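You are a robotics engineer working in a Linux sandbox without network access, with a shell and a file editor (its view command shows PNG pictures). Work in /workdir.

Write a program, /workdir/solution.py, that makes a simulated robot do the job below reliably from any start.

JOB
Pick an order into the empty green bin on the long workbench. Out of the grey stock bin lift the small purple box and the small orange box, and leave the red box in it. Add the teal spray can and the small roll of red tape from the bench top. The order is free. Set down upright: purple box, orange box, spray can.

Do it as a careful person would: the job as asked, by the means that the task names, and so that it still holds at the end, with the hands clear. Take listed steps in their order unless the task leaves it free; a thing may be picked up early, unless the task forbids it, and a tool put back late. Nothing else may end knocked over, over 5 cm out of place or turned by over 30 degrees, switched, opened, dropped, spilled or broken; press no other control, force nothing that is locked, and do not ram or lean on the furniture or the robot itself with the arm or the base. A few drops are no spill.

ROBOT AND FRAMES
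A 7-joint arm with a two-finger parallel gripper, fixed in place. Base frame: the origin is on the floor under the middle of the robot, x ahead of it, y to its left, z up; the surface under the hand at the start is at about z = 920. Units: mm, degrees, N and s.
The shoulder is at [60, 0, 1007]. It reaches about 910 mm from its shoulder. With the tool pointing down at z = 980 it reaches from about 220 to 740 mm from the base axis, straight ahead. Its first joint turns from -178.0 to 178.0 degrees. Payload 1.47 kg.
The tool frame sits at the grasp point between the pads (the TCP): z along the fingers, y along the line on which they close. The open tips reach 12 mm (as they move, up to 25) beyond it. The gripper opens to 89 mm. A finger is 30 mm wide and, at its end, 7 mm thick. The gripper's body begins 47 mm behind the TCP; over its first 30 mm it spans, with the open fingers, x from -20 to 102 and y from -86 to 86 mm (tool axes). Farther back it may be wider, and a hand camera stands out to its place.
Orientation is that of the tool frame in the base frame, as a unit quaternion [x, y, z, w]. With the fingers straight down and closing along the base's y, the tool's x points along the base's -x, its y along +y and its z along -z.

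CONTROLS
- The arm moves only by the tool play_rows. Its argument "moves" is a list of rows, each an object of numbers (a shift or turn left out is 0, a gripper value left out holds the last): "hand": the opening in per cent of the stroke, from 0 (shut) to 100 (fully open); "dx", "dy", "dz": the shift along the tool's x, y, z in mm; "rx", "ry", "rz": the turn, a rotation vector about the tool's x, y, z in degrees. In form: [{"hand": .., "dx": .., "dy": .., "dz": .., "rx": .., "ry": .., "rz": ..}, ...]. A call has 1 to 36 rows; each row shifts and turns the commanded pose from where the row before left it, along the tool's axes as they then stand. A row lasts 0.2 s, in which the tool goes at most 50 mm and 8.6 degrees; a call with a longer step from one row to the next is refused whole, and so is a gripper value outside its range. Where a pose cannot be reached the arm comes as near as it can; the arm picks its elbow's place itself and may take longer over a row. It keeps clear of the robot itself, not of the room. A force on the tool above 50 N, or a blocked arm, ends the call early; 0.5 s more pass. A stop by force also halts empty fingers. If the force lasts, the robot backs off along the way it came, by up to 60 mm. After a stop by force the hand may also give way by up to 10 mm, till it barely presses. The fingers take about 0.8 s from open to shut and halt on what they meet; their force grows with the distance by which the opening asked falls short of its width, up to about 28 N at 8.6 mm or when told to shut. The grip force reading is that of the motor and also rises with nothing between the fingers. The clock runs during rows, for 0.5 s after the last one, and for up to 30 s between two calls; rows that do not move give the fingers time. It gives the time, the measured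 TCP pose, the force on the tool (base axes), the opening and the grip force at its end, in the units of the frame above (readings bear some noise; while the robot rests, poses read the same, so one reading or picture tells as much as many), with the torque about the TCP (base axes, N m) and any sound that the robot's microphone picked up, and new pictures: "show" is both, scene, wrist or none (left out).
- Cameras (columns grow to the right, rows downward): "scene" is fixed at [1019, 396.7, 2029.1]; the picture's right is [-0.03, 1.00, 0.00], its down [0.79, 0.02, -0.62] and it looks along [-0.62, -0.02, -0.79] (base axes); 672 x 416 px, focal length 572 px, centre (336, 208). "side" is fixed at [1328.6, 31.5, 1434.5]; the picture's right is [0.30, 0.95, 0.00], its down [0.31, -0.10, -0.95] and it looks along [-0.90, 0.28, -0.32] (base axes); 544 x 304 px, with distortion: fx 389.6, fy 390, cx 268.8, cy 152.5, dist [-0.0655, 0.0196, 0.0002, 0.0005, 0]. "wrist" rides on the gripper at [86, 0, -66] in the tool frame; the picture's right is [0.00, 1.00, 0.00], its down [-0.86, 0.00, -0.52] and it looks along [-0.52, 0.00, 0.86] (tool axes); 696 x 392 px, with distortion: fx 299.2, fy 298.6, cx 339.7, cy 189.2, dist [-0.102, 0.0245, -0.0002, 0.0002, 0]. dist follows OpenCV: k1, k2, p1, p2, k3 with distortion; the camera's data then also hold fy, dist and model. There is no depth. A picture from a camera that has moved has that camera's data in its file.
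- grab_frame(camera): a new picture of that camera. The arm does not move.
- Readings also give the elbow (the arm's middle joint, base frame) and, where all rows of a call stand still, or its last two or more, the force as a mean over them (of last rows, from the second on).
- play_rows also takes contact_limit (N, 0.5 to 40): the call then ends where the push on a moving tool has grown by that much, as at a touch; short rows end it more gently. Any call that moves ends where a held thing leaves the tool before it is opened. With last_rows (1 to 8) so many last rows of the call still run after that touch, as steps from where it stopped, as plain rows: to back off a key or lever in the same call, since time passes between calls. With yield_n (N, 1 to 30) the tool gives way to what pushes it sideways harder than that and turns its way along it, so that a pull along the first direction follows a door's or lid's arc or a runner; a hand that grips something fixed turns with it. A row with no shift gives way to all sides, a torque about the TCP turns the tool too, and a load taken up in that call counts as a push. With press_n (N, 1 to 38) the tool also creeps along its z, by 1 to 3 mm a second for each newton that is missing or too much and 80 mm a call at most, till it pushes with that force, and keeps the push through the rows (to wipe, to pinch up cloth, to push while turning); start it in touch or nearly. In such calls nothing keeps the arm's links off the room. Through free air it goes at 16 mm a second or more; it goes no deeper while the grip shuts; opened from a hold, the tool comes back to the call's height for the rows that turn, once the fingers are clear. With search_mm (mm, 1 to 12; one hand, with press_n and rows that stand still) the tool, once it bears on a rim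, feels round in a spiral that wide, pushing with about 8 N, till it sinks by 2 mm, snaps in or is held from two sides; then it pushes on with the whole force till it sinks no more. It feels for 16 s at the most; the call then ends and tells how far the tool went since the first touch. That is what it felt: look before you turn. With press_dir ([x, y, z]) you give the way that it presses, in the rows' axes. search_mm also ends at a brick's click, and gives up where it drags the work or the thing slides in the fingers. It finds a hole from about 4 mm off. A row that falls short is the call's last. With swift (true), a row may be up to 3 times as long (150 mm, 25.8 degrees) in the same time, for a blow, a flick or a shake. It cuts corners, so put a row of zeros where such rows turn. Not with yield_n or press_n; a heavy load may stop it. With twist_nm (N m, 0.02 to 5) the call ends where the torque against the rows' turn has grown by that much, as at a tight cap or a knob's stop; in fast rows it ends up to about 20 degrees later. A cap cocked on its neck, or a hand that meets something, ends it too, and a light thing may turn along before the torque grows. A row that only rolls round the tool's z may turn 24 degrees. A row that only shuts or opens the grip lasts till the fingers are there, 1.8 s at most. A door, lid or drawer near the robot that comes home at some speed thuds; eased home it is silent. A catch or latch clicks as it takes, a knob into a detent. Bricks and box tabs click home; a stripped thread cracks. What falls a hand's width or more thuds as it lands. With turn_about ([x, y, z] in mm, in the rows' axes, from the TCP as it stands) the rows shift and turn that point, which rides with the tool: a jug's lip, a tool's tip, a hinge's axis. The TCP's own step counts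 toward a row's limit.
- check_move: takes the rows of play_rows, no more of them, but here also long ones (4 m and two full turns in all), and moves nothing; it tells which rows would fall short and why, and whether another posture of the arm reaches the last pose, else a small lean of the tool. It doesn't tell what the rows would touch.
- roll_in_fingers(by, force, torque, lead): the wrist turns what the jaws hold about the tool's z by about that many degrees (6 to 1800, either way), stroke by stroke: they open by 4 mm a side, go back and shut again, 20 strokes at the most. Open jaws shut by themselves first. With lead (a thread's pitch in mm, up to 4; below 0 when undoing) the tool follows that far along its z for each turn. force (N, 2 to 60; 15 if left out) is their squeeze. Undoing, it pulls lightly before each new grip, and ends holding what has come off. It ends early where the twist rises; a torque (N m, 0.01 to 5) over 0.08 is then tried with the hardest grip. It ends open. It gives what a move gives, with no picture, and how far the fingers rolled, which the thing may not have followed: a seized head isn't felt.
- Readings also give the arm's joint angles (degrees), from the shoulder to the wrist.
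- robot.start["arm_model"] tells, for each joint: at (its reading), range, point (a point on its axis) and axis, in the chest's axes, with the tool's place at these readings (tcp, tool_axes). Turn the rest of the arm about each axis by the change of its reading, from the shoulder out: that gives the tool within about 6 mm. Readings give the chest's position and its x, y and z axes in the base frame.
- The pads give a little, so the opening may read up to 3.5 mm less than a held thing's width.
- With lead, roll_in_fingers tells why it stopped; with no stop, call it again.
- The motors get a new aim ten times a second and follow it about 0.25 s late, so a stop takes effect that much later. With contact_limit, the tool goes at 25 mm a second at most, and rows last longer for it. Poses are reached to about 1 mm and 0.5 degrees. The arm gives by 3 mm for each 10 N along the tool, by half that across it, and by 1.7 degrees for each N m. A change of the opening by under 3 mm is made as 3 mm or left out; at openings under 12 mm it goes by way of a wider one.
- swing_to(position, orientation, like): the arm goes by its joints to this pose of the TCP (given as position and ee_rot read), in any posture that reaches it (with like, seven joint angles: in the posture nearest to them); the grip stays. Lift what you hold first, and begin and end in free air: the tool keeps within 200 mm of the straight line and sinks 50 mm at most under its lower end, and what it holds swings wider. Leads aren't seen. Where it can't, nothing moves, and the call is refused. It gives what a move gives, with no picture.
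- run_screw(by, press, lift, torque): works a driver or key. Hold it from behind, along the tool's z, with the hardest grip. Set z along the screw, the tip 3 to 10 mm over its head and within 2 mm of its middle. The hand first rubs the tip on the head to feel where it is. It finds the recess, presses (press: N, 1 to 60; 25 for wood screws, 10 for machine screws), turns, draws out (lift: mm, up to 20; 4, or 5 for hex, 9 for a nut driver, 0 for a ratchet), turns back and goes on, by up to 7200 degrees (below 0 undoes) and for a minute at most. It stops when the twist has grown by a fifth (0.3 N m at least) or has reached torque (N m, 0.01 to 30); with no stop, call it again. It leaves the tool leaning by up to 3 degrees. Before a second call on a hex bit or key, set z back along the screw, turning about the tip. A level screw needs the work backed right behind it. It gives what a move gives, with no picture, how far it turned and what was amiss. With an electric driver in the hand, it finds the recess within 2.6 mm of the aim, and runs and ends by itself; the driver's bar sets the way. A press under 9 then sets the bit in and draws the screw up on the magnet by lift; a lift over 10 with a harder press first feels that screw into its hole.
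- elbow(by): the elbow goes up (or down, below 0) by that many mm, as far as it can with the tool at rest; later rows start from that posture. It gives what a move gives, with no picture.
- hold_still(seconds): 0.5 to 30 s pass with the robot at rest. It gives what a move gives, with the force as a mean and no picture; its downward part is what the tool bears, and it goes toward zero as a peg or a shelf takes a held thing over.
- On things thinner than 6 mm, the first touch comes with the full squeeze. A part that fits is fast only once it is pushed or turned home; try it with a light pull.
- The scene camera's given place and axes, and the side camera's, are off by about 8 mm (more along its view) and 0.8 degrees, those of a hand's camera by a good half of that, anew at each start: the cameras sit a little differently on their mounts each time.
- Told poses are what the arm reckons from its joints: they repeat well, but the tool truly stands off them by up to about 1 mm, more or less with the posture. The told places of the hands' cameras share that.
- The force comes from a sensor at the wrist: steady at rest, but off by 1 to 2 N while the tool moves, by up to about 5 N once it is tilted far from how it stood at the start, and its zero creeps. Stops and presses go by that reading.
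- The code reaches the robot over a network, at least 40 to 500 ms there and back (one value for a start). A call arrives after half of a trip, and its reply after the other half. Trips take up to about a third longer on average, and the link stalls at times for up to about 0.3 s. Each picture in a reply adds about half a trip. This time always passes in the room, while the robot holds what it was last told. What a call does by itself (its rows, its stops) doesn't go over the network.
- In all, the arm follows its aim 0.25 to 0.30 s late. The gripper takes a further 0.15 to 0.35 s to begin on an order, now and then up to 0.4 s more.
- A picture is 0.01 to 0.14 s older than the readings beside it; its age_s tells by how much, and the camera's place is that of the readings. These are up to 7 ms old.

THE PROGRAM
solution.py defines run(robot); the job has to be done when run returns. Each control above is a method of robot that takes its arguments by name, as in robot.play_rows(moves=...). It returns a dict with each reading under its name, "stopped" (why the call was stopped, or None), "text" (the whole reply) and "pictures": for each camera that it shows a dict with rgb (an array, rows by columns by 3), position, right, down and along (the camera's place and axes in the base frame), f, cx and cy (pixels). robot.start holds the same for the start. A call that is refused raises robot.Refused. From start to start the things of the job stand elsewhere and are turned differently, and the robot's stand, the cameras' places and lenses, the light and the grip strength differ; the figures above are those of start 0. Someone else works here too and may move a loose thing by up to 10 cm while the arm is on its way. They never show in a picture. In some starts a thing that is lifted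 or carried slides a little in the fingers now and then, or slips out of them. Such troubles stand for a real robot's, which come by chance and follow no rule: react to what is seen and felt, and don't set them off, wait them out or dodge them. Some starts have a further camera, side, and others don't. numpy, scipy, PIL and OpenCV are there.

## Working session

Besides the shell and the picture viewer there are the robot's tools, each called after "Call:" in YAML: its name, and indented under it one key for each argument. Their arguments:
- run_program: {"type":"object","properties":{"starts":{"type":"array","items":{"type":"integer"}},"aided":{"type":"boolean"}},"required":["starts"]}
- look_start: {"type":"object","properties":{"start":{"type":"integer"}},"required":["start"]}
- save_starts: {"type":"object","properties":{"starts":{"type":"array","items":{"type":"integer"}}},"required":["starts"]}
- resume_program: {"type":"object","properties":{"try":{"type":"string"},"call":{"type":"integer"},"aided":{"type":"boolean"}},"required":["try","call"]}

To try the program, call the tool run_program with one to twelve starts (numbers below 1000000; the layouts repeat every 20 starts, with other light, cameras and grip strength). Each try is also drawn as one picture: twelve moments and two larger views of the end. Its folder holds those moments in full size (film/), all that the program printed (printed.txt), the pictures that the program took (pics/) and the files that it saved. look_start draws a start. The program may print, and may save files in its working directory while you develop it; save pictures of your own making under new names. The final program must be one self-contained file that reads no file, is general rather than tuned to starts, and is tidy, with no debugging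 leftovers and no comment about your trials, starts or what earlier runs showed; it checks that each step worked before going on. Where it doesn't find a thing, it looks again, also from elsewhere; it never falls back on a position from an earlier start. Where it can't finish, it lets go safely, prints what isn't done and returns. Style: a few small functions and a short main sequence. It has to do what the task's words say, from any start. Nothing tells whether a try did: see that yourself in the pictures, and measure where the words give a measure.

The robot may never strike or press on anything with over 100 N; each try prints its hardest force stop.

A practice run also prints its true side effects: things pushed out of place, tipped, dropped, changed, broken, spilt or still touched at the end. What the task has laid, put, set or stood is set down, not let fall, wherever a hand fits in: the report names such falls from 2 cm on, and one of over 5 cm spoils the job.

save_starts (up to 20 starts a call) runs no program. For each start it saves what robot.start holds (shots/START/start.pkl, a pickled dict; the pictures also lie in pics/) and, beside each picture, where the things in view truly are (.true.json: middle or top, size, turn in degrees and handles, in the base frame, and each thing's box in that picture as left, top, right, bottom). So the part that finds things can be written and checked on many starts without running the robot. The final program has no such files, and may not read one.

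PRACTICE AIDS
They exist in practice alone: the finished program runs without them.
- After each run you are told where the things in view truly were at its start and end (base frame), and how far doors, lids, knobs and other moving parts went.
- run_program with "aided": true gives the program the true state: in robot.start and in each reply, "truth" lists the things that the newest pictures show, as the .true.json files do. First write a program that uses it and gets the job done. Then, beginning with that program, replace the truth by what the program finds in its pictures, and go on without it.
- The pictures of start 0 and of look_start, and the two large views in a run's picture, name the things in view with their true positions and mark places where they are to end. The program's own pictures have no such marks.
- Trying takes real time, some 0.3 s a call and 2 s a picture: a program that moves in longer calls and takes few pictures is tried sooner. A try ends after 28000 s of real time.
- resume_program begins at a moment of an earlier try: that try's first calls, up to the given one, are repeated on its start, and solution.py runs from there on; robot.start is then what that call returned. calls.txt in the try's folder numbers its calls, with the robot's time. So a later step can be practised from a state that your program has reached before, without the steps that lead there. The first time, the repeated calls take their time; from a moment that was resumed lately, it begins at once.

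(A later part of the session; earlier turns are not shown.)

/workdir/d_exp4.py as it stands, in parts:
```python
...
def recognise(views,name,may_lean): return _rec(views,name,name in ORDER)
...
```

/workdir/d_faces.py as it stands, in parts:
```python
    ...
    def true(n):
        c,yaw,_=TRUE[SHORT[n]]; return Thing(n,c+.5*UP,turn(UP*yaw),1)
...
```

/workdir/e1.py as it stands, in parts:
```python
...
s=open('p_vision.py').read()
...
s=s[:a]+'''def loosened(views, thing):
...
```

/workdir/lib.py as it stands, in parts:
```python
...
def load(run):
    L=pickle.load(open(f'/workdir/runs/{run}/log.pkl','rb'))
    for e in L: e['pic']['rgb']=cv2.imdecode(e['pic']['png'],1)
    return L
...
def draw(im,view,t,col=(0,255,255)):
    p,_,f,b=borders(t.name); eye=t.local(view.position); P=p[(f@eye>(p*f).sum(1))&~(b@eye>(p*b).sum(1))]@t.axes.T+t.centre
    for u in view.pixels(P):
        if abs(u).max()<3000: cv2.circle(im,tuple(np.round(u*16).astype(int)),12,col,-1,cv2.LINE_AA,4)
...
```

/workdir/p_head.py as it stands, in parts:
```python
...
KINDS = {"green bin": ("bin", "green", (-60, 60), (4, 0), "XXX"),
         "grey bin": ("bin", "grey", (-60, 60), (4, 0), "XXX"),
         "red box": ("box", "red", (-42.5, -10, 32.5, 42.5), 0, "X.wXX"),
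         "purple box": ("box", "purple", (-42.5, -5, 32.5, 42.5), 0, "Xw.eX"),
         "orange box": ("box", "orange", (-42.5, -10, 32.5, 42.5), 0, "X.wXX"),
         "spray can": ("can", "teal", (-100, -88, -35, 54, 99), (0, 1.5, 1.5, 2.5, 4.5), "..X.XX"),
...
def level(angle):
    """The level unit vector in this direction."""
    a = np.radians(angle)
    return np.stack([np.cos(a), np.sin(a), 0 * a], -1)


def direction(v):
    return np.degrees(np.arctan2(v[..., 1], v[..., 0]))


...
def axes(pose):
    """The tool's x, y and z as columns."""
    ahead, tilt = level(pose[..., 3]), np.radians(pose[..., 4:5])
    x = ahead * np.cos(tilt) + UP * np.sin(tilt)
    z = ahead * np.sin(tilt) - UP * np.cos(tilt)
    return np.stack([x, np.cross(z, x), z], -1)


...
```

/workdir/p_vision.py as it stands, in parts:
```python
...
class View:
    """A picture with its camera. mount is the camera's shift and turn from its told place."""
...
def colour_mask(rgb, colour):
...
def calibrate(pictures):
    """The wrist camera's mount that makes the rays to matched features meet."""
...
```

```bash
cd /workdir; cat p_job.py; cat t41.py t42.py show2.py d_spy.py mk.sh
```

```text
# ---------------------------------------------------------------- moving and looking

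class Setback(Exception):
    """A step did not work out."""


class Arm:
    """The robot's controls, in terms of tool poses."""

    def __init__(self, robot):
        self.robot, self.reply, self.load = robot, robot.start, None

    @property
    def pose(self):
        _, closing, fingers = Rotation.from_quat(self.reply["ee_rot"]).as_matrix().T
        heading = direction(closing) + 90
        return np.r_[self.reply["position"], heading, np.degrees(np.arctan2(fingers @ level(heading), -fingers[2]))]

    def is_holding(self, load):
        return abs(self.reply["gripper_width"] - grip_width(load)) < 8

    def rows(self, poses):
        places = np.vstack([self.reply["position"], poses[:, :3]])
        turns = Rotation.from_matrix([Rotation.from_quat(self.reply["ee_rot"]).as_matrix(), *axes(poses)])
        back = turns[:-1].inv()
        steps = np.c_[back.apply(np.diff(places, axis=0)), (back * turns[1:]).as_rotvec(degrees=True)]
        return [dict(zip(("dx", "dy", "dz", "rx", "ry", "rz"), map(float, step))) for step in steps]

    def call(self, control, **arguments):
        try:
            return getattr(self.robot, control)(**arguments)
        except self.robot.Refused as refusal:
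            raise Setback(str(refusal)) from refusal

    def can_follow(self, *legs):
        poses = np.vstack(legs)
        some = poses[np.linspace(0, len(poses) - 1, min(len(poses), 36)).round().astype(int)]
        return "would fall short" not in self.call("check_move", moves=self.rows(some))["text"]

    def follow(self, poses, **guard):
        """Moves through the poses. With a contact limit it may stop at a touch, and tells whether it did."""
        for part in np.array_split(poses, len(poses) // 35 + 1):
            self.reply = self.call("play_rows", moves=self.rows(part) + [{"dx": 0.0}], **guard)
            if self.load and self.reply["gripper_width"] < grip_width(self.load) - 8:
                raise Setback("it slipped out of the hand")
            if self.reply["stopped"] and "contact_limit" in guard:
                return True
            if self.reply["stopped"] or apart(self.pose, part[-1]) > 15:
                raise Setback(self.reply["stopped"] or "the arm fell short")
        return False

    def grip(self, width):
        self.reply = self.call("play_rows", moves=[{"hand": min(width / OPENING, 1) * 100.0}, {"dx": 0.0}])

    def picture(self, camera="wrist"):
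        return self.call("grab_frame", camera=camera)["pictures"][camera]


class Scout(Arm):
    """The arm, with what it has seen of the bench."""

    def __init__(self, robot):
        super().__init__(robot)
        self.bench, self.mount, self.glances, self.lost = Bench(), np.zeros(6), [], set()

    def view(self):
        return View(self.picture(), self.mount, self.bench.bins())

    def route(self, goal, hover, *further):
        """The best way to a height over the goal that the arm can follow, and on through further poses."""
        ways = self.bench.routes(self.pose, goal, hover, self.load)
        return next((legs for legs in ways if self.can_follow(*legs, *further)), None)

    def travel(self, legs):
        if not legs:
            raise Setback("there is no way there")
        for leg in legs:
            if apart(leg[-1], self.pose) > 2:
                self.follow(leg)
            sag = forearm(self.pose)[-1, 2] - self.reply["elbow"][2]
            if sag > 35 or forearm(legs[-1][-1])[-1, 2] < RIM + 120:
                self.reply = self.call("elbow", by=200)

    def look_at(self, spot, twist=0, farthest=540, steps=np.zeros((0, 3))):
        """Views of a spot on the bench from high above, and from these steps aside (in the tool's axes)."""
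        twists = np.arange(-60, 91, 30)
        poses = np.array([viewpoint(np.r_[spot[:2], BENCH], t, farthest) for t in twists])
        gaps = self.bench.gaps(poses, hand_balls(OPENING))
        for pose in poses[np.argsort(abs(twists - twist) / 6 - np.minimum(gaps, 40))]:
            stops = within_reach(pose + np.c_[steps @ axes(pose).T, np.zeros((len(steps), 2))])
            if legs := self.route(pose, 0, stops):
                self.travel(legs)
                views = [self.view()]
                for stop in stops:
                    self.follow(between(self.pose, stop))
                    views.append(self.view())
                return views
        raise Setback("there is no way to a viewpoint")

    def survey(self):
        """Glances along the bench, and works out from that how the hand's camera is mounted."""
        pictures = [self.picture()]
        for angle, twist in ((85, -30), (45, 0), (0, 60)):
            with suppress(Setback):
                pictures.append(self.look_at(station(angle), twist)[0].picture)
        self.mount = calibrate(pictures)
        self.glances = [View(picture, self.mount) for picture in pictures]

    def likely_spots(self, name):
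        """Yields where a thing was last, where any camera seems to show it, and then spots all along the bench."""
        if name in self.bench.things:
            yield self.bench.things[name].centre
        views = self.glances + [View(self.picture(c)) for c in self.robot.start["pictures"] if c != "wrist"]
        found = [find([view], name, rests(name)[:3]) for view in views]
        yield from (t.centre for t in sorted(filter(None, found), key=lambda t: -t.score) if t.score > 0.3)
        yield from map(station, range(-50, 111, 40))

    def scan(self, spot, name):
        """Takes in the clutter round a spot, this thing, and those not yet known; tells whether it saw this one."""
        steps = 35 * np.array([[0, 1, 0], [0, -1, 0], [-0.86, 0, -0.52], [0.86, 0, 0.52]])
        views = self.look_at(spot, 0, 400 if name == "spray can" else 540, steps)
        known = self.bench.things
        wanted = [other for other in KINDS if other == name or other not in known]
        found = [recognise(views, other, other in known and other in ORDER) for other in wanted]
        found = [t for t in found if t and (t.name == name or np.linalg.norm((t.centre - spot)[:2]) < 180)]
        self.bench.update(found, stereo_points(views))
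        return any(thing.name == name for thing in found)

    def seek(self, name):
        """Scans one likely spot after the other for a thing; tells whether it found it."""
        tried = []
        for spot in self.likely_spots(name):
            if 200 < radius(spot) < 1000 and all(np.linalg.norm((spot - old)[:2]) > 100 for old in tried):
                tried.append(spot)
                with suppress(Setback):
                    if self.scan(spot, name):
                        self.lost.discard(name)
                        return True
        self.lost.add(name)
        return False

    def refresh(self, view):
        """Brings up to date what lies near the middle of this view; returns the names of what it shows clearly."""
        middle = view.on_plane(view.lens[:2, 2], BENCH)[0]
        near = [thing for thing in self.bench.things.values() if np.linalg.norm((thing.centre - middle)[:2]) < 200]
        seen = [track(view, thing) for thing in near if not (self.load and thing.name == self.load.name)]
        seen = [thing for thing in seen if thing and thing.score > 0.5]
        self.bench.update(seen)
        return [thing.name for thing in seen]

    def review(self, name):
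        """Looks at a thing from above, and seeks it if it is not clearly where it was; tells whether it saw it."""
        last = self.bench.things.get(name)
        with suppress(Setback):
            seen = last and name not in self.lost and name in self.refresh(self.look_at(last.centre)[0])
            if seen and np.linalg.norm(self.bench.things[name].centre - last.centre) < 10:
                return True
        return self.seek(name)


# ---------------------------------------------------------------- handling

class Picker(Scout):
    """Takes things to the green bin."""

    def __init__(self, robot):
        super().__init__(robot)
        self.placed, self.as_gripped = set(), None

    def choose_grasp(self, thing):
        """The grasp that, with the place it leads to, costs least, and its own cost."""
        best, worst, tried = (None, np.inf), 120, set()
        for cost, grasp in self.bench.grasps(thing):
            load = thing.in_hand(grasp)
            hold = tuple(np.r_[load.centre / 10, load.axes[:, 2] * 20].round())
            if cost > worst - 1:
                break
            if hold not in tried:
                more, _ = next(self.bench.places(load, grasp, worst - cost), (np.inf, None))
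                if cost + more < worst:
                    if not self.route(grasp, 100, grasp):
                        continue
                    best, worst = (grasp, cost), cost + more
                tried.add(hold)
        return best

    def approach(self, thing, pose, width):
        """Goes down to a pose on a thing, correcting it by two close looks; returns the thing as seen last."""
        top = thing.centre[2] + thing.height / 2
        entry = max(top + 25 - pose[2], 0)
        self.grip(width)
        self.travel(self.route(pose, entry + 60))
        for height in (entry + 5, 0):
            view = self.view()
            seen = thing if view.hides(np.r_[thing.centre[:2], top], thing.name) else track(view, thing)
            if not seen:
                self.lost.add(thing.name)
                raise Setback("it is no longer there")
            self.bench.update([seen])
            if seen.distance(thing.balls()[:, :3]).max() > 9:
                raise Setback("it has moved")
            pose, thing = pose + np.r_[seen.centre - thing.centre, 0, 0], seen
            self.lower(pose, height, top)
        return thing

    def lower(self, pose, height, top):
        """Lowers the hand to a height over the pose. Where a finger lands on a thing's top, it steps that way."""
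        closing = axes(pose)[:, 1]
        for _ in range(4):
            untouched = np.array(self.reply["moment"])
            if not self.follow(climb(pose, self.pose[2] - pose[2], height, 4), contact_limit=5):
                return
            step = np.r_[2.5 * closing, 0, 0] * np.sign((self.reply["moment"] - untouched) @ np.cross(closing, UP))
            self.follow(climb(self.pose, 0, 4))
            if self.pose[2] < top + 2:
                return
            self.follow(between(self.pose, raised(self.pose + step, 2)))
            pose = pose + step
        raise Setback("the hand touched something on its way down")

    def drag(self, thing, worst):
        """Slides a thing under the fingertips to where a grasp costs less; tells whether there was a way to."""
        for pose, shift in self.bench.drags(thing, worst):
            if self.route(pose, 100, pose, pose + np.r_[shift, 0, 0]):
                thing = self.approach(thing, raised(pose, 6), PRESS_WIDTH)
                if not self.follow(climb(self.pose, 0, -20, 2), contact_limit=4):
                    raise Setback("the fingertips did not find it")
                steps = np.linspace(self.pose, self.pose + np.r_[shift, 0, 0], 34)[1:]
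                self.follow(steps, press_n=12, press_dir=[float(v) for v in -axes(pose)[2]])
                self.bench.update([replace(thing, centre=thing.centre + shift)])
                return True
        return False

    def pick(self, thing, grasp):
        width = open_width(thing.in_hand(grasp))
        load = self.approach(thing, grasp, width).in_hand(self.pose).squared(1)
        unloaded = self.reply["force"][2]
        self.grip(0)
        if not self.is_holding(load):
            self.grip(width)
            self.lost.add(thing.name)
            raise Setback("the grip missed")
        self.load = self.as_gripped = replace(load, centre=load.centre * [1, 0, 1])
        self.placed.discard(thing.name)
        self.follow(climb(self.pose, 0, 25, 8))
        if unloaded - self.reply["force"][2] > 7:
            raise Setback("it is caught on something")
        if self.check_load(self.view()) > 12:
            raise Setback("it slid in the fingers")

    def check_load(self, view):
        """Sees, and tells, how far the load has slid since it was gripped."""
        thing = self.as_gripped.carried(self.pose)
        drop = slide(view, thing, self.pose)
        self.load = replace(thing, centre=thing.centre - drop * UP).in_hand(self.pose)
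        return drop

    def set_down(self, place):
        """Lowers the load and lets go if it touches down as low as it should; tells whether it did."""
        self.follow(between(self.pose, raised(place, HOVER)))
        touched = (self.follow(climb(place, HOVER, 20, 5), contact_limit=8)
                   or self.follow(climb(place, 20, -40, 2), contact_limit=5))
        expected = self.load.carried(place).centre
        if self.pose[2] > place[2] + 8:
            self.check_load(self.view())
        early = self.load.carried(self.pose).centre[2] - expected[2]
        if not touched or early > (12 if self.bench.in_bin(expected) else 35):
            self.follow(climb(place, self.pose[2] - place[2], HOVER))
            return False
        self.placed.add(self.load.name)
        self.release()
        return True

    def release(self):
        load, self.load = self.load, None
        thing = load.carried(self.pose)
        self.bench.update([replace(thing, centre=np.r_[thing.centre[:2], BENCH + thing.height / 2])])
        self.grip(open_width(load))

    def deliver(self):
        """Carries the load over its place, looks, and sets it down there; after two misses, on the bench top."""
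        misses = 0
        for _ in range(8):
            for _, place in itertools.islice(self.bench.places(self.load, self.pose, bin_allowed=misses < 2), 12):
                if legs := self.route(place, HOVER, place):
                    break
            else:
                break
            if apart(self.pose, raised(place, HOVER)) > 30:
                self.travel(legs)
            elif self.set_down(place):
                if misses:
                    self.review("green bin")
                return
            else:
                misses += 1
            view = self.view()
            self.check_load(view)
            self.refresh(view)
        raise Setback("it could not be set down")

    def let_go(self, origin):
        """After a setback: puts the load back where it was taken, unless it has fallen."""
        self.lost.add(self.load.name)
        if self.is_holding(self.load):
            with suppress(Setback):
                if apart(self.pose, origin) > 45:
                    self.travel(self.route(origin, HOVER))
                    self.follow(climb(origin, HOVER, 40, 5), contact_limit=8)
            with suppress(Setback):
                self.follow(climb(self.pose, 0, BENCH + 25 - self.pose[2], 3), contact_limit=5)
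        self.release()

    def move_on(self, thing):
        """Takes a thing one step nearer to standing in the green bin; tells whether there was a way to."""
        grasp, cost = self.choose_grasp(thing)
        if cost > 30 and thing.height < 100 and self.drag(thing, cost - 10):
            return True
        if grasp is None:
            self.lost.add(thing.name)
            return False
        try:
            self.pick(thing, grasp)
            self.deliver()
        finally:
            if self.load:
                self.let_go(grasp)
        return True

    def is_done(self, name):
        return name in self.placed - self.lost and any(
            thing.name == name and not turns_needed(thing.shape, thing.axes[2]) for thing in self.bench.contents())

    def bring(self, name):
        """Works on a thing until it is seen to stand in the green bin."""
        for _ in range(9):
            try:
                if not self.review(name) or self.is_done(name) or not self.move_on(self.bench.things[name]):
                    return
            except Setback as setback:
                print(f"{name}: {setback}")


def station(angle):
    return np.r_[SHOULDER[:2] + 480 * level(angle)[:2], BENCH]


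def run(robot):
    picker = Picker(robot)
    picker.survey()
    for name in ("green bin", "red box", *ORDER):
        if name not in picker.bench.things:
            picker.seek(name)
    if "green bin" in picker.bench.things:
        for name in 2 * ORDER:  # the second round checks that it all still holds
            picker.bring(name)
        with suppress(Setback):
            picker.look_at(picker.bench.things["green bin"].centre)
    for name in ORDER:
        if not picker.is_done(name):
            print(f"Not done: the {name} has not been set down in the green bin.")
import json,glob,sys,numpy as np
for f in sorted(glob.glob(f'runs/{sys.argv[1]}/pics/*_wrist.json'))[int(sys.argv[2]):]:
    d=json.load(open(f)); 
    R=np.array([d['right'],d['down'],d['along']]).T
    y=R[:,0]; z=-0.52*R[:,1]+0.86*R[:,2]; x=np.cross(y,z)
    tcp=np.array(d['position'])-86*x+66*z
    print(f.split('/')[-1][:3],tcp.round(),round(np.degrees(np.arccos(-z[2]/np.linalg.norm(z)))),end=' | ')
from lib import *
import json
mount=load('030_start207')[-1]['mount']; print(mount)
def pic(run,n):
    d=json.load(open(f'runs/{run}/pics/{n:03d}_wrist.json')); d['rgb']=cv2.imread(f'runs/{run}/pics/{n:03d}_wrist.png')[:,:,::-1].copy(); d['position']=np.array(d['position']); return d
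def tool(p):
    R=np.array([p['right'],p['down'],p['along']]).T; a=np.radians(31.1)
    y=R[:,0]; z=-np.sin(a)*R[:,1]+np.cos(a)*R[:,2]; x=np.cross(y,z); tcp=p['position']-86*x+66*z
    h=direction(y)+90; return np.r_[tcp,h,np.degrees(np.arctan2(z@level(h),-z[2]))]
for n in (344,349,355,368,391,429):
    p=pic('029_start207',n); v=View(p,mount); pose=tool(p)
    t=Thing('spray can',pose[:3]-65*UP,np.eye(3)); cl=axes(pose)[:,1]
    print(n,pose)
    for lean in (-8,-4,0,4,8):
        drop=np.arange(-12,33,4.); R=turn(cl*lean)
        c=pose[:3]+(t.centre-drop[:,None]*UP-pose[:3])@R.T
        print('  ',lean,(outline_score([v],t.name,c,np.tile(R,(len(c),1,1)),2)*100).round())
import sys,cv2,numpy as np
run=sys.argv[1]; ns=sys.argv[2].split(','); cols=int(sys.argv[3]) if len(sys.argv)>3 else 3; sc=float(sys.argv[4]) if len(sys.argv)>4 else .7
ims=[]
for n in ns:
    im=cv2.imread(f'runs/{run}/pics/{int(n):03d}_wrist.png'); cv2.putText(im,n,(5,24),0,.8,(0,255,255),2); ims.append(cv2.resize(im,None,fx=sc,fy=sc,interpolation=cv2.INTER_AREA))
while len(ims)%cols: ims.append(ims[0]*0)
cv2.imwrite('v/s.png',np.vstack([np.hstack(ims[i:i+cols]) for i in range(0,len(ims),cols)]))


# ---- dev only
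import pickle, io, contextlib, time, traceback
np.set_printoptions(precision=1, suppress=True, linewidth=170)
LOG=[];MOUNT=[];TRUE={};TAG=['start']
NAMES={'rivets box':'purple','wall anchors box':'orange','roofing nails box':'red','starting fluid spray can':'can','electrical tape roll':'tape','green parts bin':'green'}
class Spy:
    def __init__(s,robot):
        s.robot=robot; s.start=robot.start; s.Refused=robot.Refused; s.n=0; s.last=0; s.take(robot.start)
    def __getattr__(s,name):
        def call(**k):
            s.n+=1; r=getattr(s.robot,name)(**k)
            if name=='check_move':
                if 'would fall' in r['text']: print('   check',r['text'][r['text'].find('('):][:110].replace('\n','|'))
            else: s.take(r)
            return r
        return call
    def take(s,r):
        if 'position' in r:
            s.r=r; a=Arm(s); a.reply=r; d=np.array(r['elbow'])-forearm(a.pose)[-1]
            if d[2]<-35 and not r.get('pictures') and s.n-getattr(s,'last',0)>8: s.last=s.n; print('   elbow',s.n,d,a.pose,r['joint angles'])
        for t in r.get('truth',[]):
            n=NAMES.get(t['name'],t['name']); c=np.array(t.get('centre',t.get('top')))
            if n=='parts bin':
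                g=[x for x in r['truth'] if x['name']=='green parts bin']
                if g and np.hypot(*(np.array(g[0]['top'])-c)[:2])<30: continue
                if not g and 'green' in TRUE and np.hypot(*(TRUE['green'][0]-c)[:2])<120: continue
                n='grey'
            if n=='green': c=c+[0,0,57]
            if n in TRUE and 'friction' not in n and 'caster' not in n and 'masking' not in n and np.linalg.norm(TRUE[n][0]-c)>3 and s.r['finger_force']<10: print('   !! moved',n,TRUE[n],'->',c,t.get('yaw'),t.get('tilt'),'t',s.r['t'],'tcp',s.r['position'])
            TRUE[n]=(c,t.get('yaw',0),t.get('tilt',0))
        ex=[l for l in r['text'].split('\n') if l.split(':')[0] not in ('hardest press of base, trunk or arm so far','stops so far','t','position','ee_rot','force','mean force','moment','gripper_width','finger_force','joint angles','elbow',"joints allow a turn about the tool's z of",'chest position','chest axes','taken')]
        if ex and s.n and ('as much as was asked' not in r['text'] or TAG[0].startswith('approach')): print('   TEXT call',s.n,'t',s.r['t'],'|'.join(ex)[:230],s.r['position'],'F',s.r['force'],'M',s.r['moment'],'w',s.r['gripper_width'])
        for cam,pic in r.get('pictures',{}).items():
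            d={k:v for k,v in pic.items() if k!='rgb'}; d['png']=cv2.imencode('.png',pic['rgb'])[1]
            LOG.append(dict(mount=MOUNT[0].mount if MOUNT else None,tag=TAG[0],n=s.n,cam=cam,pic=d,true=dict(TRUE),p=np.array(s.r['position']),R=Rotation.from_quat(s.r['ee_rot']).as_matrix(),w=s.r['gripper_width']))
SHORT={'purple box':'purple','orange box':'orange','red box':'red','spray can':'can','tape':'tape','green bin':'green','grey bin':'grey'}
def err(t,frame=None):
    if t is None: return 'None'
    n=SHORT[t.name]; o=f'{n} s{t.score:.2f} up{t.axes[2].round(2).tolist()}'
    if n not in TRUE: return o+f' at {t.centre}'
    c,yaw,tilt=TRUE[n]; d=t.centre-c
    if frame is not None: d=d@frame
    o+=f' err {d}'
    if t.shape in('box','bin') and not tilt: o+=f' dyaw {wrap(2*(direction(t.axes[:,0])-yaw))/2:.1f}'
    return o+(f' tilt {tilt}' if tilt else '')
def spy_fn(name,show):
    f=globals()[name]
    def g(*a,**k):
        r=f(*a,**k); print('     ',name,show(r,*a)); return r
    globals()[name]=g
def spy_method(name,show=None,tag=None):
    f=getattr(Picker,name)
    def g(s,*a,**k):
        if tag: TAG[0]=name+'_'+tag(s,*a)
        t0=time.process_time(); r=f(s,*a,**k)
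        if show: print('  ',name,f'#{s.robot.n} t{s.reply["t"]:.0f} cpu{time.process_time()-t0:.0f}',show(s,r,*a))
        return r
    setattr(Picker,name,g)
spy_fn('recognise',lambda r,v,n,m:err(r) if r else n+' None'); spy_fn('track',lambda r,v,t:err(r) if r else t.name+' None')
rp=lambda p:'None' if p is None else f'{p} r{radius(p):.0f} roll{wrap(p[3]-bearing(p)):.0f}'
spy_method('survey',lambda s,r:s.mount,lambda s:MOUNT.append(s) or '')
spy_method('scan',lambda s,r,spot,n:f'{n} {spot} {r}',lambda s,spot,n:SHORT[n])
spy_method('review',None,lambda s,n:SHORT[n])
spy_method('choose_grasp',lambda s,r,t:f'{t.name} {rp(r[0])} cost {r[1]:.1f} depth {t.centre[2]+t.height/2-r[0][2] if r[0] is not None else 0:.0f}')
BENCHES=[]
def keep(s,t):
    BENCHES.append(dict(n=s.robot.n,things={k:vars(v) for k,v in s.bench.things.items()},top=s.bench.top.astype('f4'),clutter=s.bench.clutter.astype('f4'),pose=s.pose)); return SHORT[t.name]
spy_method('move_on',None,keep)
spy_method('approach',None,lambda s,t,*a:SHORT[t.name])
spy_method('drag',lambda s,r,t,w:f'{r} {s.pose}')
spy_method('pick',lambda s,r,*a:f'w {s.reply["gripper_width"]} F {s.reply["force"]} joints {s.reply["joint angles"]}')
spy_method('check_load',lambda s,r,v:f'drop {r} {s.load.centre} '+err(s.load.carried(s.pose),axes(s.pose)))
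_travel=Picker.travel
def travel(s,legs):
    if legs and s.load: print(f'   carry from z{s.pose[2]:.0f} at z{legs[1][0][2]:.0f} to z{legs[2][-1][2]:.0f} rows',[len(l) for l in legs])
    return _travel(s,legs)
Picker.travel=travel
spy_method('deliver',None,lambda s:SHORT[s.load.name])
spy_method('set_down',lambda s,r,p:f'{r} {rp(p)} dz {s.pose[2]-p[2]:.1f} uv {s.bench.things["green bin"].local(p[:3])[:2]}')
spy_method('let_go',lambda s,r,o:s.pose)
_run=run
def run(robot):
    buf=io.StringIO(); t0=time.process_time()
    try:
        with contextlib.redirect_stdout(buf):
            try: _run(Spy(robot))
            except Exception: traceback.print_exc(file=buf); raise
    finally:
        pickle.dump(LOG,open('log.pkl','wb')); pickle.dump(BENCHES,open('bench.pkl','wb')); open('out.txt','w').write(buf.getvalue()+f'cpu {time.process_time()-t0:.0f}\n')
        print('\n'.join(l for l in buf.getvalue().split('\n') if l and not l.startswith(' '))[-500:])
cat p_head.py p_vision.py p_reach.py p_plan.py p_job.py $1 $2 > solution.py; python -m pyflakes solution.py 2>/dev/null | head; python -c "import solution"
```

```bash
cd /workdir; python t41.py 036_start246 0 | cut -c1-5000; echo; ls runs/036_start246; python show2.py 036_start246 123,133,135,164,180,193,330,332 2 1
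```

```text
000 [ 161.  358. 1251.] 0 | 001 [ 161.  358. 1252.] 0 | 006 [  99.  440. 1289.] 31 | 012 [ 372.  313. 1290.] 31 | 017 [ 521.  -34. 1291.] 31 | 024 [ 346.  153. 1289.] 31 | 026 [ 363.  122. 1289.] 31 | 028 [ 329.  184. 1290.] 31 | 031 [ 315.  137. 1289.] 31 | 033 [ 377.  170. 1289.] 31 | 040 [ 161.  508. 1285.] 41 | 043 [ 197.  502. 1284.] 41 | 045 [ 128.  516. 1285.] 41 | 047 [ 156.  475. 1278.] 41 | 049 [ 170.  542. 1291.] 41 | 056 [ 277.  386. 1289.] 31 | 058 [ 308.  370. 1290.] 31 | 060 [ 247.  403. 1290.] 31 | 062 [ 260.  356. 1290.] 31 | 065 [ 295.  418. 1288.] 31 | 071 [ 418.  270. 1293.] 79 | 074 [ 439.  241. 1293.] 78 | 076 [ 398.  297. 1292.] 78 | 078 [ 399.  256. 1267.] 78 | 080 [ 437.  283. 1319.] 79 | 086 [ 278.  387. 1290.] 31 | 095 [ 296.  423. 1025.] 0 | 098 [298. 421. 969.] 0 | 100 [ 345.  155. 1289.] 31 | 102 [297. 422. 969.] 0 | 108 [ 342.  169. 1106.] 1 | 120 [ 316.  154. 1291.] 30 | 123 [ 172.  448. 1289.] 31 | 133 [ 183.  498. 1106.] 10 | 135 [ 181.  500. 1051.] 10 | 144 [ 149.  482. 1289.] 31 | 147 [ 159.  462. 1290.] 31 | 149 [ 193.  455. 1289.] 31 | 152 [ 124.  469. 1289.] 31 | 154 [ 152.  428. 1290.] 31 | 156 [ 167.  497. 1290.] 31 | 164 [ 168.  501. 1099.] 0 | 170 [ 171.  474. 1289.] 31 | 180 [ 177.  511. 1098.] 20 | 186 [ 112.  503. 1288.] 34 | 193 [ 116.  565. 1106.] 10 | 199 [ 117.  505. 1287.] 35 | 207 [ 125.  576. 1105.] 10 | 209 [ 125.  578. 1052.] 10 | 218 [ 116.  505. 1288.] 35 | 222 [ 187.  454. 1290.] 31 | 224 [ 220.  444. 1290.] 31 | 226 [ 152.  463. 1289.] 31 | 228 [ 176.  419. 1290.] 31 | 231 [ 196.  488. 1290.] 31 | 242 [ 185.  492. 1107.] 10 | 244 [ 180.  490. 1051.] 10 | 253 [ 136.  475. 1290.] 31 | 256 [ 149.  469. 1290.] 31 | 258 [ 183.  462. 1290.] 31 | 260 [ 114.  476. 1289.] 31 | 262 [ 143.  434. 1289.] 31 | 264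 [ 156.  504. 1290.] 31 | 272 [ 155.  506. 1099.] 0 | 274 [ 158.  507. 1044.] 0 | 279 [ 151.  469. 1290.] 31 | 281 [ 185.  461. 1289.] 31 | 284 [ 115.  476. 1289.] 31 | 286 [ 144.  434. 1290.] 31 | 288 [ 157.  503. 1289.] 31 | 296 [ 156.  507. 1098.] 0 | 301 [ 162.  479. 1289.] 31 | 310 [ 166.  514. 1098.] 20 | 315 [  70.  514. 1286.] 38 | 320 [ 514.  348. 1286.] 69 | 330 [ 752.  533. 1206.] 75 | 332 [ 763.  542. 1151.] 75 | 337 [ 415.  272. 1293.] 78 | 339 [ 437.  246. 1292.] 78 | 342 [ 394.  300. 1293.] 78 | 344 [ 395.  258. 1267.] 78 | 346 [ 434.  288. 1318.] 78 | 356 [ 753.  533. 1206.] 75 | 358 [ 764.  543. 1150.] 75 | 364 [ 415.  273. 1293.] 78 | 366 [ 436.  245. 1292.] 78 | 368 [ 394.  301. 1294.] 78 | 370 [ 395.  258. 1267.] 78 | 372 [ 434.  288. 1318.] 78 | 382 [ 752.  533. 1206.] 75 | 384 [ 764.  543. 1151.] 75 | 390 [ 415.  272. 1292.] 78 | 392 [ 436.  246. 1293.] 78 | 394 [ 394.  300. 1293.] 78 | 396 [ 395.  258. 1267.] 78 | 398 [ 435.  288. 1318.] 78 | 408 [ 753.  534. 1206.] 75 | 411 [ 764.  542. 1150.] 75 | 416 [ 414.  273. 1293.] 78 | 418 [ 436.  245. 1292.] 78 | 420 [ 394.  300. 1293.] 78 | 422 [ 396.  258. 1267.] 78 | 424 [ 434.  287. 1318.] 78 | 434 [ 753.  534. 1206.] 75 | 437 [ 763.  542. 1151.] 75 | 442 [ 415.  272. 1293.] 78 | 444 [ 437.  246. 1293.] 78 | 446 [ 394.  300. 1293.] 78 | 448 [ 396.  258. 1266.] 78 | 450 [ 434.  287. 1319.] 78 | 460 [ 752.  534. 1205.] 75 | 463 [ 764.  541. 1151.] 75 | 468 [ 415.  273. 1293.] 78 | 470 [ 437.  245. 1293.] 78 | 472 [ 393.  300. 1293.] 78 | 474 [ 396.  258. 1267.] 78 | 476 [ 434.  288. 1319.] 78 | 486 [ 753.  534. 1206.] 75 | 488 [ 765.  542. 1150.] 75 | 495 [ 415.  273. 1293.] 78 | 497 [ 437.  245. 1293.] 78 | 499 [ 393.  301. 1293.] 78 | 501 [ 396.  258. 1267.] 78 | 503 [ 434.  288. 1318.] 78 | 513 [ 752.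  534. 1205.] 75 | 515 [ 763.  542. 1151.] 75 | 521 [ 415.  273. 1293.] 78 | 523 [ 436.  245. 1292.] 78 | 525 [ 393.  301. 1293.] 78 | 527 [ 395.  258. 1266.] 78 | 529 [ 434.  287. 1320.] 78 | 539 [ 752.  534. 1206.] 75 | 541 [ 763.  544. 1150.] 75 | 546 [ 316.  154. 1290.] 30 | 551 [ 104.  506. 1286.] 34 | 558 [ 117.  576. 1106.] 10 | 563 [ 109.  507. 1287.] 35 | 570 [ 118.  576. 1106.] 10 | 572 [ 123.  582. 1050.] 10 | 578 [ 116.  508. 1286.] 36 | 585 [ 121.  586. 1107.] 10 | 587 [ 123.  590. 1051.] 10 | 595 [ 112.  508. 1286.] 36 | 597 [ 112.  508. 1286.] 36 | 599 [ 148.  504. 1287.] 36 | 601 [  77.  512. 1286.] 37 | 604 [ 108.  473. 1283.] 36 | 606 [ 117.  543. 1290.] 36 | 614 [ 187.  486. 1107.] 10 | 616 [ 181.  483. 1051.] 10 | 625 [ 136.  468. 1289.] 31 | 632 [ 148.  507. 1098.] 0 | 634 [ 152.  509. 1043.] 0 | 639 [ 146.  470. 1289.] 31 | 641 [ 179.  463. 1289.] 31 | 643 [ 111.  476. 1290.] 31 | 645 [ 139.  434. 1289.] 31 | 647 [ 151.  504. 1289.] 31 | 655 [ 151.  509. 1098.] 0 | 657 [ 152.  509. 1044.] 0 | 662 [ 146.  470. 1289.] 31 | 664 [ 180.  463. 1290.] 31 | 666 [ 110.  475. 1290.] 31 | 668 [ 139.  436. 1289.] 31 | 670 [ 152.  504. 1288.] 31 | 677 [ 150.  507. 1099.] 0 | 679 [ 151.  508. 1043.] 1 | 685 [ 145.  470. 1290.] 31 | 687 [ 180.  463. 1289.] 31 | 689 [ 110.  477. 1289.] 31 | 691 [ 139.  434. 1290.] 31 | 693 [ 152.  504. 1289.] 31 | 700 [ 152.  509. 1099.] 0 | 702 [ 

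calls.txt
film
film.png
pics
printed.txt
solution.py
```

View /workdir/v/s.png

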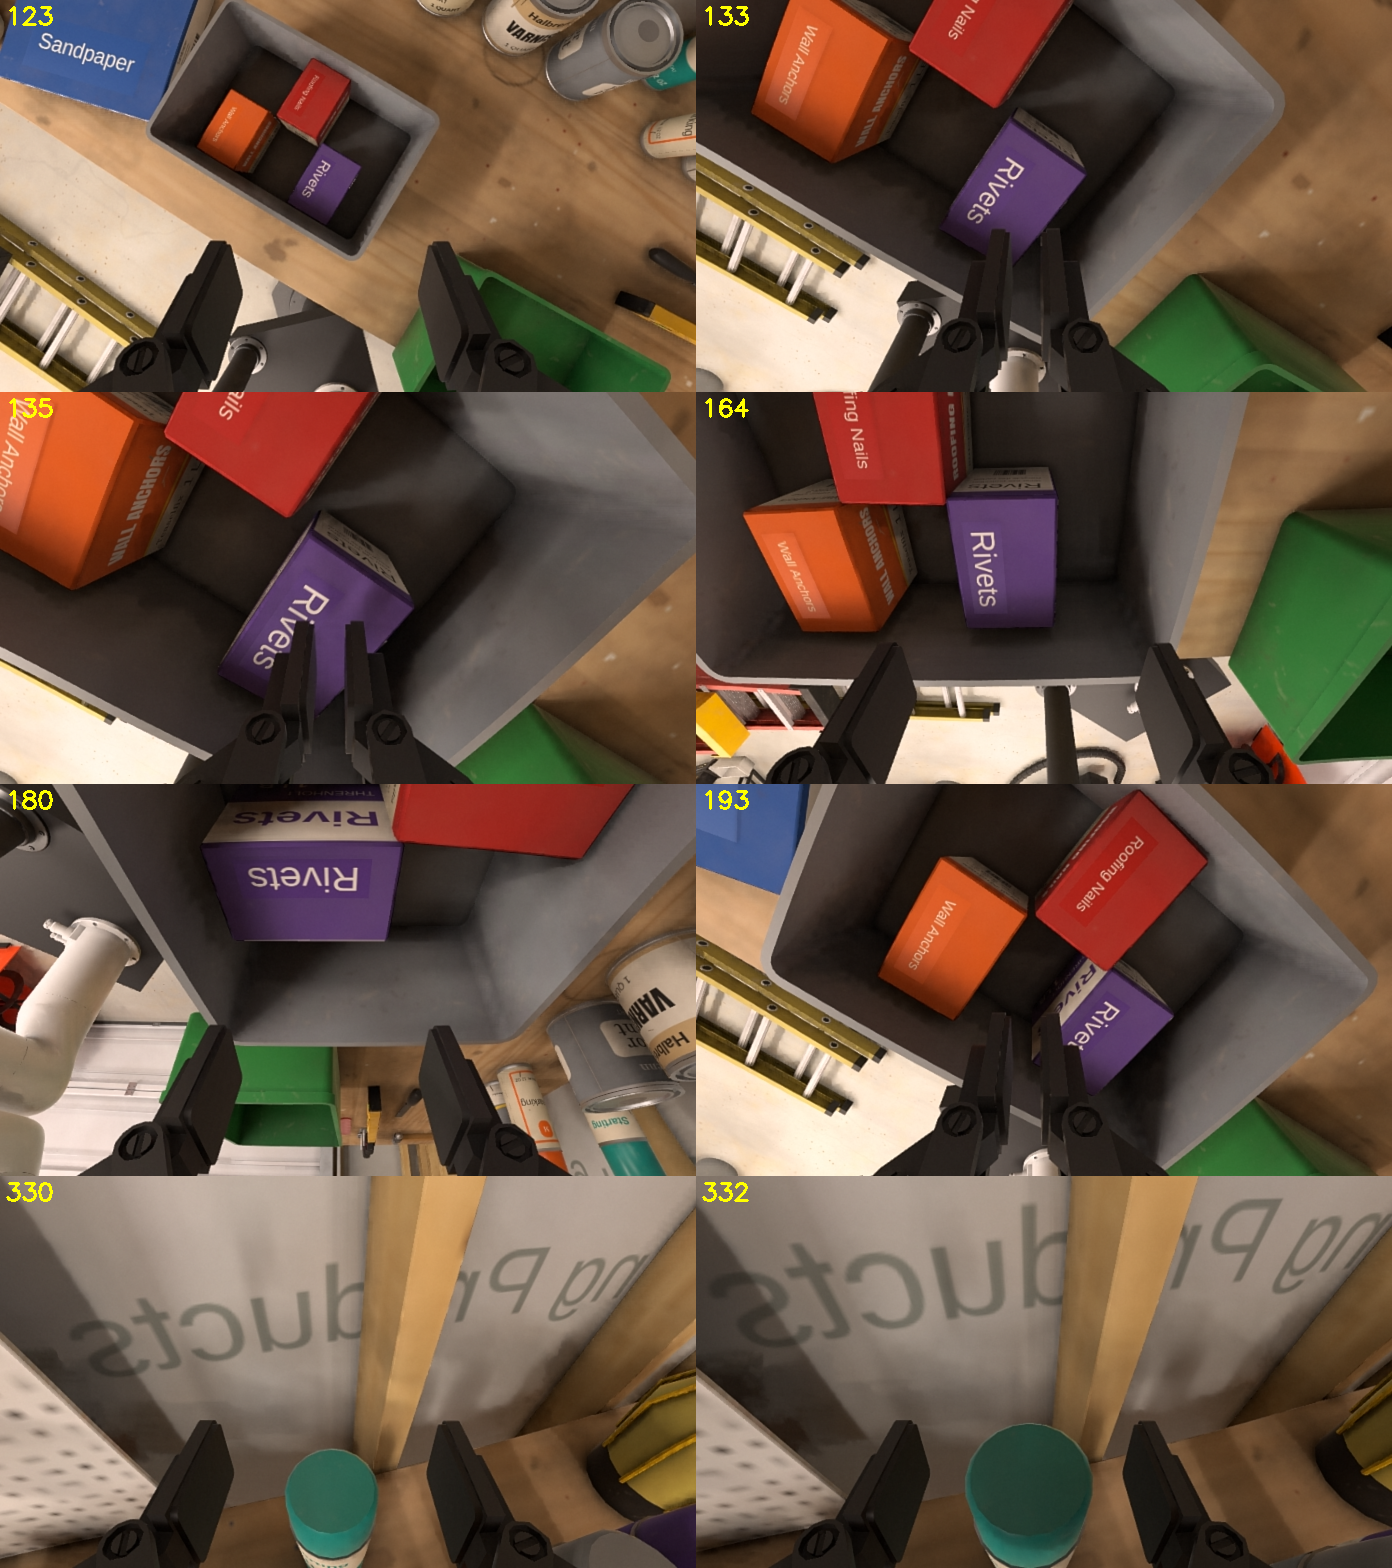

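```bash
cd /workdir; export OMP_NUM_THREADS=1; cat lib.py; cat > t50.py <<'E'
from lib import *
import json
def pic(run,n):
    d=json.load(open(f'runs/{run}/pics/{n:03d}_wrist.json')); d['rgb']=cv2.imread(f'runs/{run}/pics/{n:03d}_wrist.png')[:,:,::-1].copy(); d['position']=np.array(d['position']); return d
def tool(p):
    R=np.array([p['right'],p['down'],p['along']]).T; a=np.radians(31.1)
    y=R[:,0]; z=-np.sin(a)*R[:,1]+np.cos(a)*R[:,2]; x=np.cross(y,z); tcp=p['position']-86*x+66*z
    h=direction(y)+90; return np.r_[tcp,h,np.degrees(np.arctan2(z@level(h),-z[2]))]
if __name__=='__main__':
    run='036_start246'
    ims=[]
    for n,c in ((123,'purple'),(133,'purple'),(164,'purple'),(274,'purple'),(330,'teal'),(332,'teal')):
        p=pic(run,n); m=colour_mask(p['rgb'],c)
        ims.append(np.hstack([p['rgb'][:,:,::-1],cv2.cvtColor((m*255).astype('u1'),cv2.COLOR_GRAY2BGR)]))
    cv2.imwrite('v/s.png',cv2.resize(np.vstack(ims),None,fx=.7,fy=.7))
    mount=calibrate([pic(run,n) for n in (1,6,12,17)]); print(mount)
    for n,xy in ((332,(330,290)),(332,(330,345)),(330,(330,310)),(164,(305,140)),(164,(1025-696,170)),(123,(335,175))):
        im=pic(run,n)['rgb'][xy[1]-3:xy[1]+4,xy[0]-3:xy[0]+4].reshape(-1,3).mean(0)
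        print(n,im,cv2.cvtColor((im/255).astype('f4')[None,None],cv2.COLOR_RGB2HSV))
E
python t50.py
```

```text
import pickle,time,sys,glob
for f in ('p_head.py','p_vision.py','p_reach.py','p_plan.py','p_job.py'): exec(open('/workdir/'+f).read())
np.set_printoptions(precision=1,suppress=True,linewidth=170)
N={'purple':'purple box','orange':'orange box','red':'red box','can':'spray can','tape':'tape','green':'green bin','grey':'grey bin'}
def load(run):
    L=pickle.load(open(f'/workdir/runs/{run}/log.pkl','rb'))
    for e in L: e['pic']['rgb']=cv2.imdecode(e['pic']['png'],1)
    return L
def truth(e,n):
    c,yaw,tilt=e['true'][n]; return Thing(N[n],np.array(c,float)+(0.5 if n in('purple','orange','red','tape') else 0)*UP,turn(UP*yaw))
def draw(im,view,t,col=(0,255,255)):
    p,_,f,b=borders(t.name); eye=t.local(view.position); P=p[(f@eye>(p*f).sum(1))&~(b@eye>(p*b).sum(1))]@t.axes.T+t.centre
    for u in view.pixels(P):
        if abs(u).max()<3000: cv2.circle(im,tuple(np.round(u*16).astype(int)),12,col,-1,cv2.LINE_AA,4)
def bench_at(run,n):
    B=min(pickle.load(open(f'/workdir/runs/{run}/bench.pkl','rb')),key=lambda b:abs(b['n']-n)); b=Bench()
    b.things={k:Thing(**v) for k,v in B['things'].items()}; b.top=B['top'].astype(float); b.clutter=B['clutter'].astype(float); b.field=clutter_field(b.clutter); return b
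[ 2.9 -0.9 -0.8  0.2  0.4 -0.1]
332 [34.8 62.1 49.3] [[[152.    0.4   0.2]]]
332 [34.8 60.3 47.9] [[[150.7   0.4   0.2]]]
330 [47.1 98.2 80.1] [[[158.7   0.5   0.4]]]
164 [ 96.   64.8 111.2] [[[280.3   0.4   0.4]]]
164 [ 93.1  61.9 108.9] [[[279.9   0.4   0.4]]]
123 [ 90.3  59.8 104.6] [[[281.    0.4   0.4]]]
```

View /workdir/v/s.png

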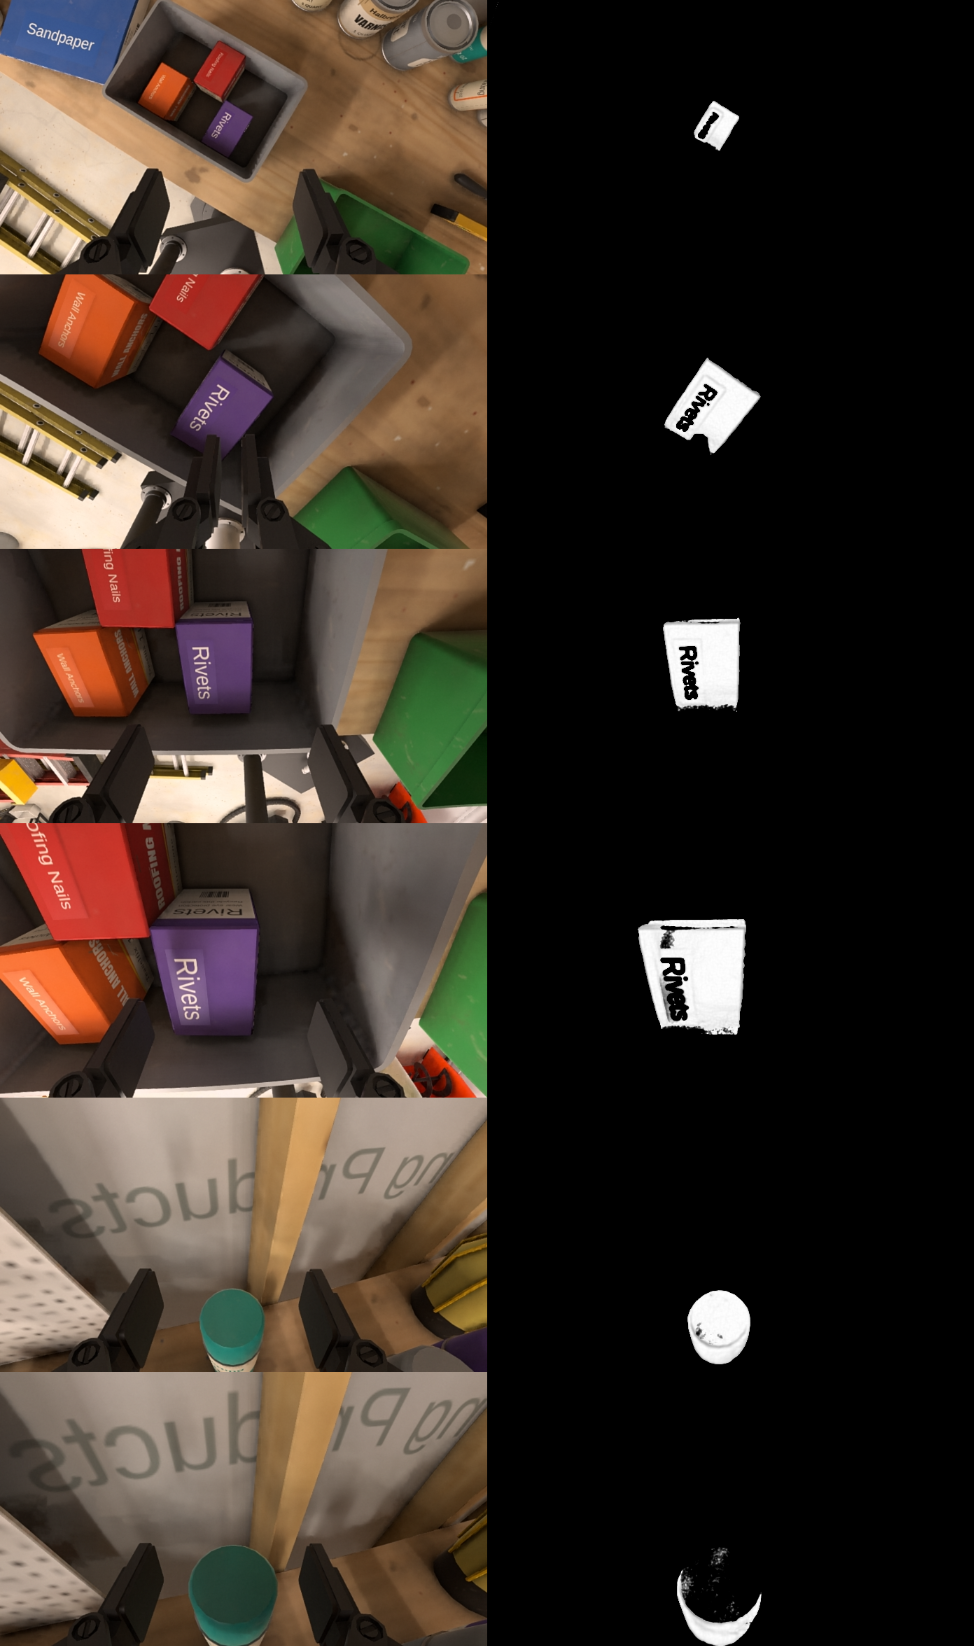

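Call:
save_starts:
  starts: [246]

```text
shots/246: start.pkl, pics/000_scene.true.json, pics/000_wrist.true.json, pics/000_side.true.json
```

```bash
cd /workdir; export OMP_NUM_THREADS=1; cat > t51.py <<'E'
from t50 import *
run='036_start246'
mount=calibrate([pic(run,n) for n in (1,6,12,17)]); print(mount)
import json
for f in glob.glob('shots/246/**/*true.json',recursive=True)[:1]:
    for t in json.load(open(f)) if isinstance(json.load(open(f)),list) else json.load(open(f))['things']: print(t)
views=[View(pic(run,n),mount) for n in (40,43,45,47,49)]
ims=[]
im=views[0].rgb[:,:,::-1].copy()
for name in KINDS:
    t=recognise(views,name,False)
    if t: print(name,t.centre,t.axes[2],direction(t.axes[:,0]),t.score); draw(im,views[0],t)
cv2.imwrite('v/s.png',cv2.resize(im,None,fx=2,fy=2))
E
sleep 20; python t51.py
```

```text
[ 2.9 -0.9 -0.8  0.2  0.4 -0.1]
{'name': 'rivets box', 'centre': [170.0, 495.0, 965.0], 'size': [90.0, 60.0, 85.0], 'yaw': -135.0, 'tilt': 0, 'foot_top_z': [923.0, 1008.0], 'box': [415, 67, 506, 162]}
{'name': 'green parts bin', 'top': [378.0, 169.0, 923.0], 'size': [184.0, 284.0], 'yaw': -133.0}
{'name': 'wall anchors box', 'centre': [71.0, 594.0, 965.0], 'size': [90.0, 60.0, 85.0], 'yaw': -135.0, 'tilt': 0, 'foot_top_z': [923.0, 1008.0], 'box': [502, -22, 625, 81]}
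{'name': 'starting fluid spray can', 'centre': [778.0, 549.0, 1020.0], 'size': [66.0, 66.0, 200.0], 'yaw': -85.0, 'tilt': 0, 'foot_top_z': [920.0, 1120.0], 'box': [401, 345, 443, 405]}
{'name': 'electrical tape roll', 'centre': [296.0, 419.0, 929.0], 'size': [60.0, 60.0, 19.0], 'yaw': 173.0, 'tilt': 0, 'foot_top_z': [920.0, 939.0], 'box': [357, 163, 399, 204]}
{'name': 'parts bin', 'centre': [148.0, 573.0, 980.0], 'size': [200.0, 300.0, 120.0], 'yaw': -135.0, 'tilt': 0, 'foot_top_z': [920.0, 1040.0], 'box': [367, -27, 707, 247]}
{'name': 'roofing nails box', 'centre': [184.0, 608.0, 965.0], 'size': [90.0, 60.0, 85.0], 'yaw': -135.0, 'tilt': 0, 'foot_top_z': [923.0, 1008.0], 'box': [486, 71, 592, 173]}
{'name': 'parts bin', 'centre': [378.0, 169.0, 980.0], 'size': [200.0, 300.0, 120.0], 'yaw': -133.0, 'tilt': 0, 'foot_top_z': [920.0, 1040.0], 'box': [92, 123, 325, 350]}
{'name': 'duct tape roll', 'centre': [423.0, 706.0, 1211.0], 'size': [112.0, 112.0, 36.0], 'yaw': -45.0, 'tilt': 90, 'foot_top_z': [1155.0, 1267.0], 'box': [599, 361, 707, 395]}
grey bin [147.7 575.5 980. ] [0. 0. 1.] -134.89176615613275 0.5584096855307842
red box [183.  610.  962.5] [0. 0. 1.] 44.641218367906696 0.7556893551143135
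purple box [178.3 486.1 965. ] [-1.  0.  0.] 134.08927827865656 0.7488658131016228
orange box [ 69.9 595.7 962.5] [0. 0. 1.] -135.2683052078546 0.5748954028632066
tape [295.6 420.9 929.5] [0. 0. 1.] 110.2187997186285 0.48355704252856174
```

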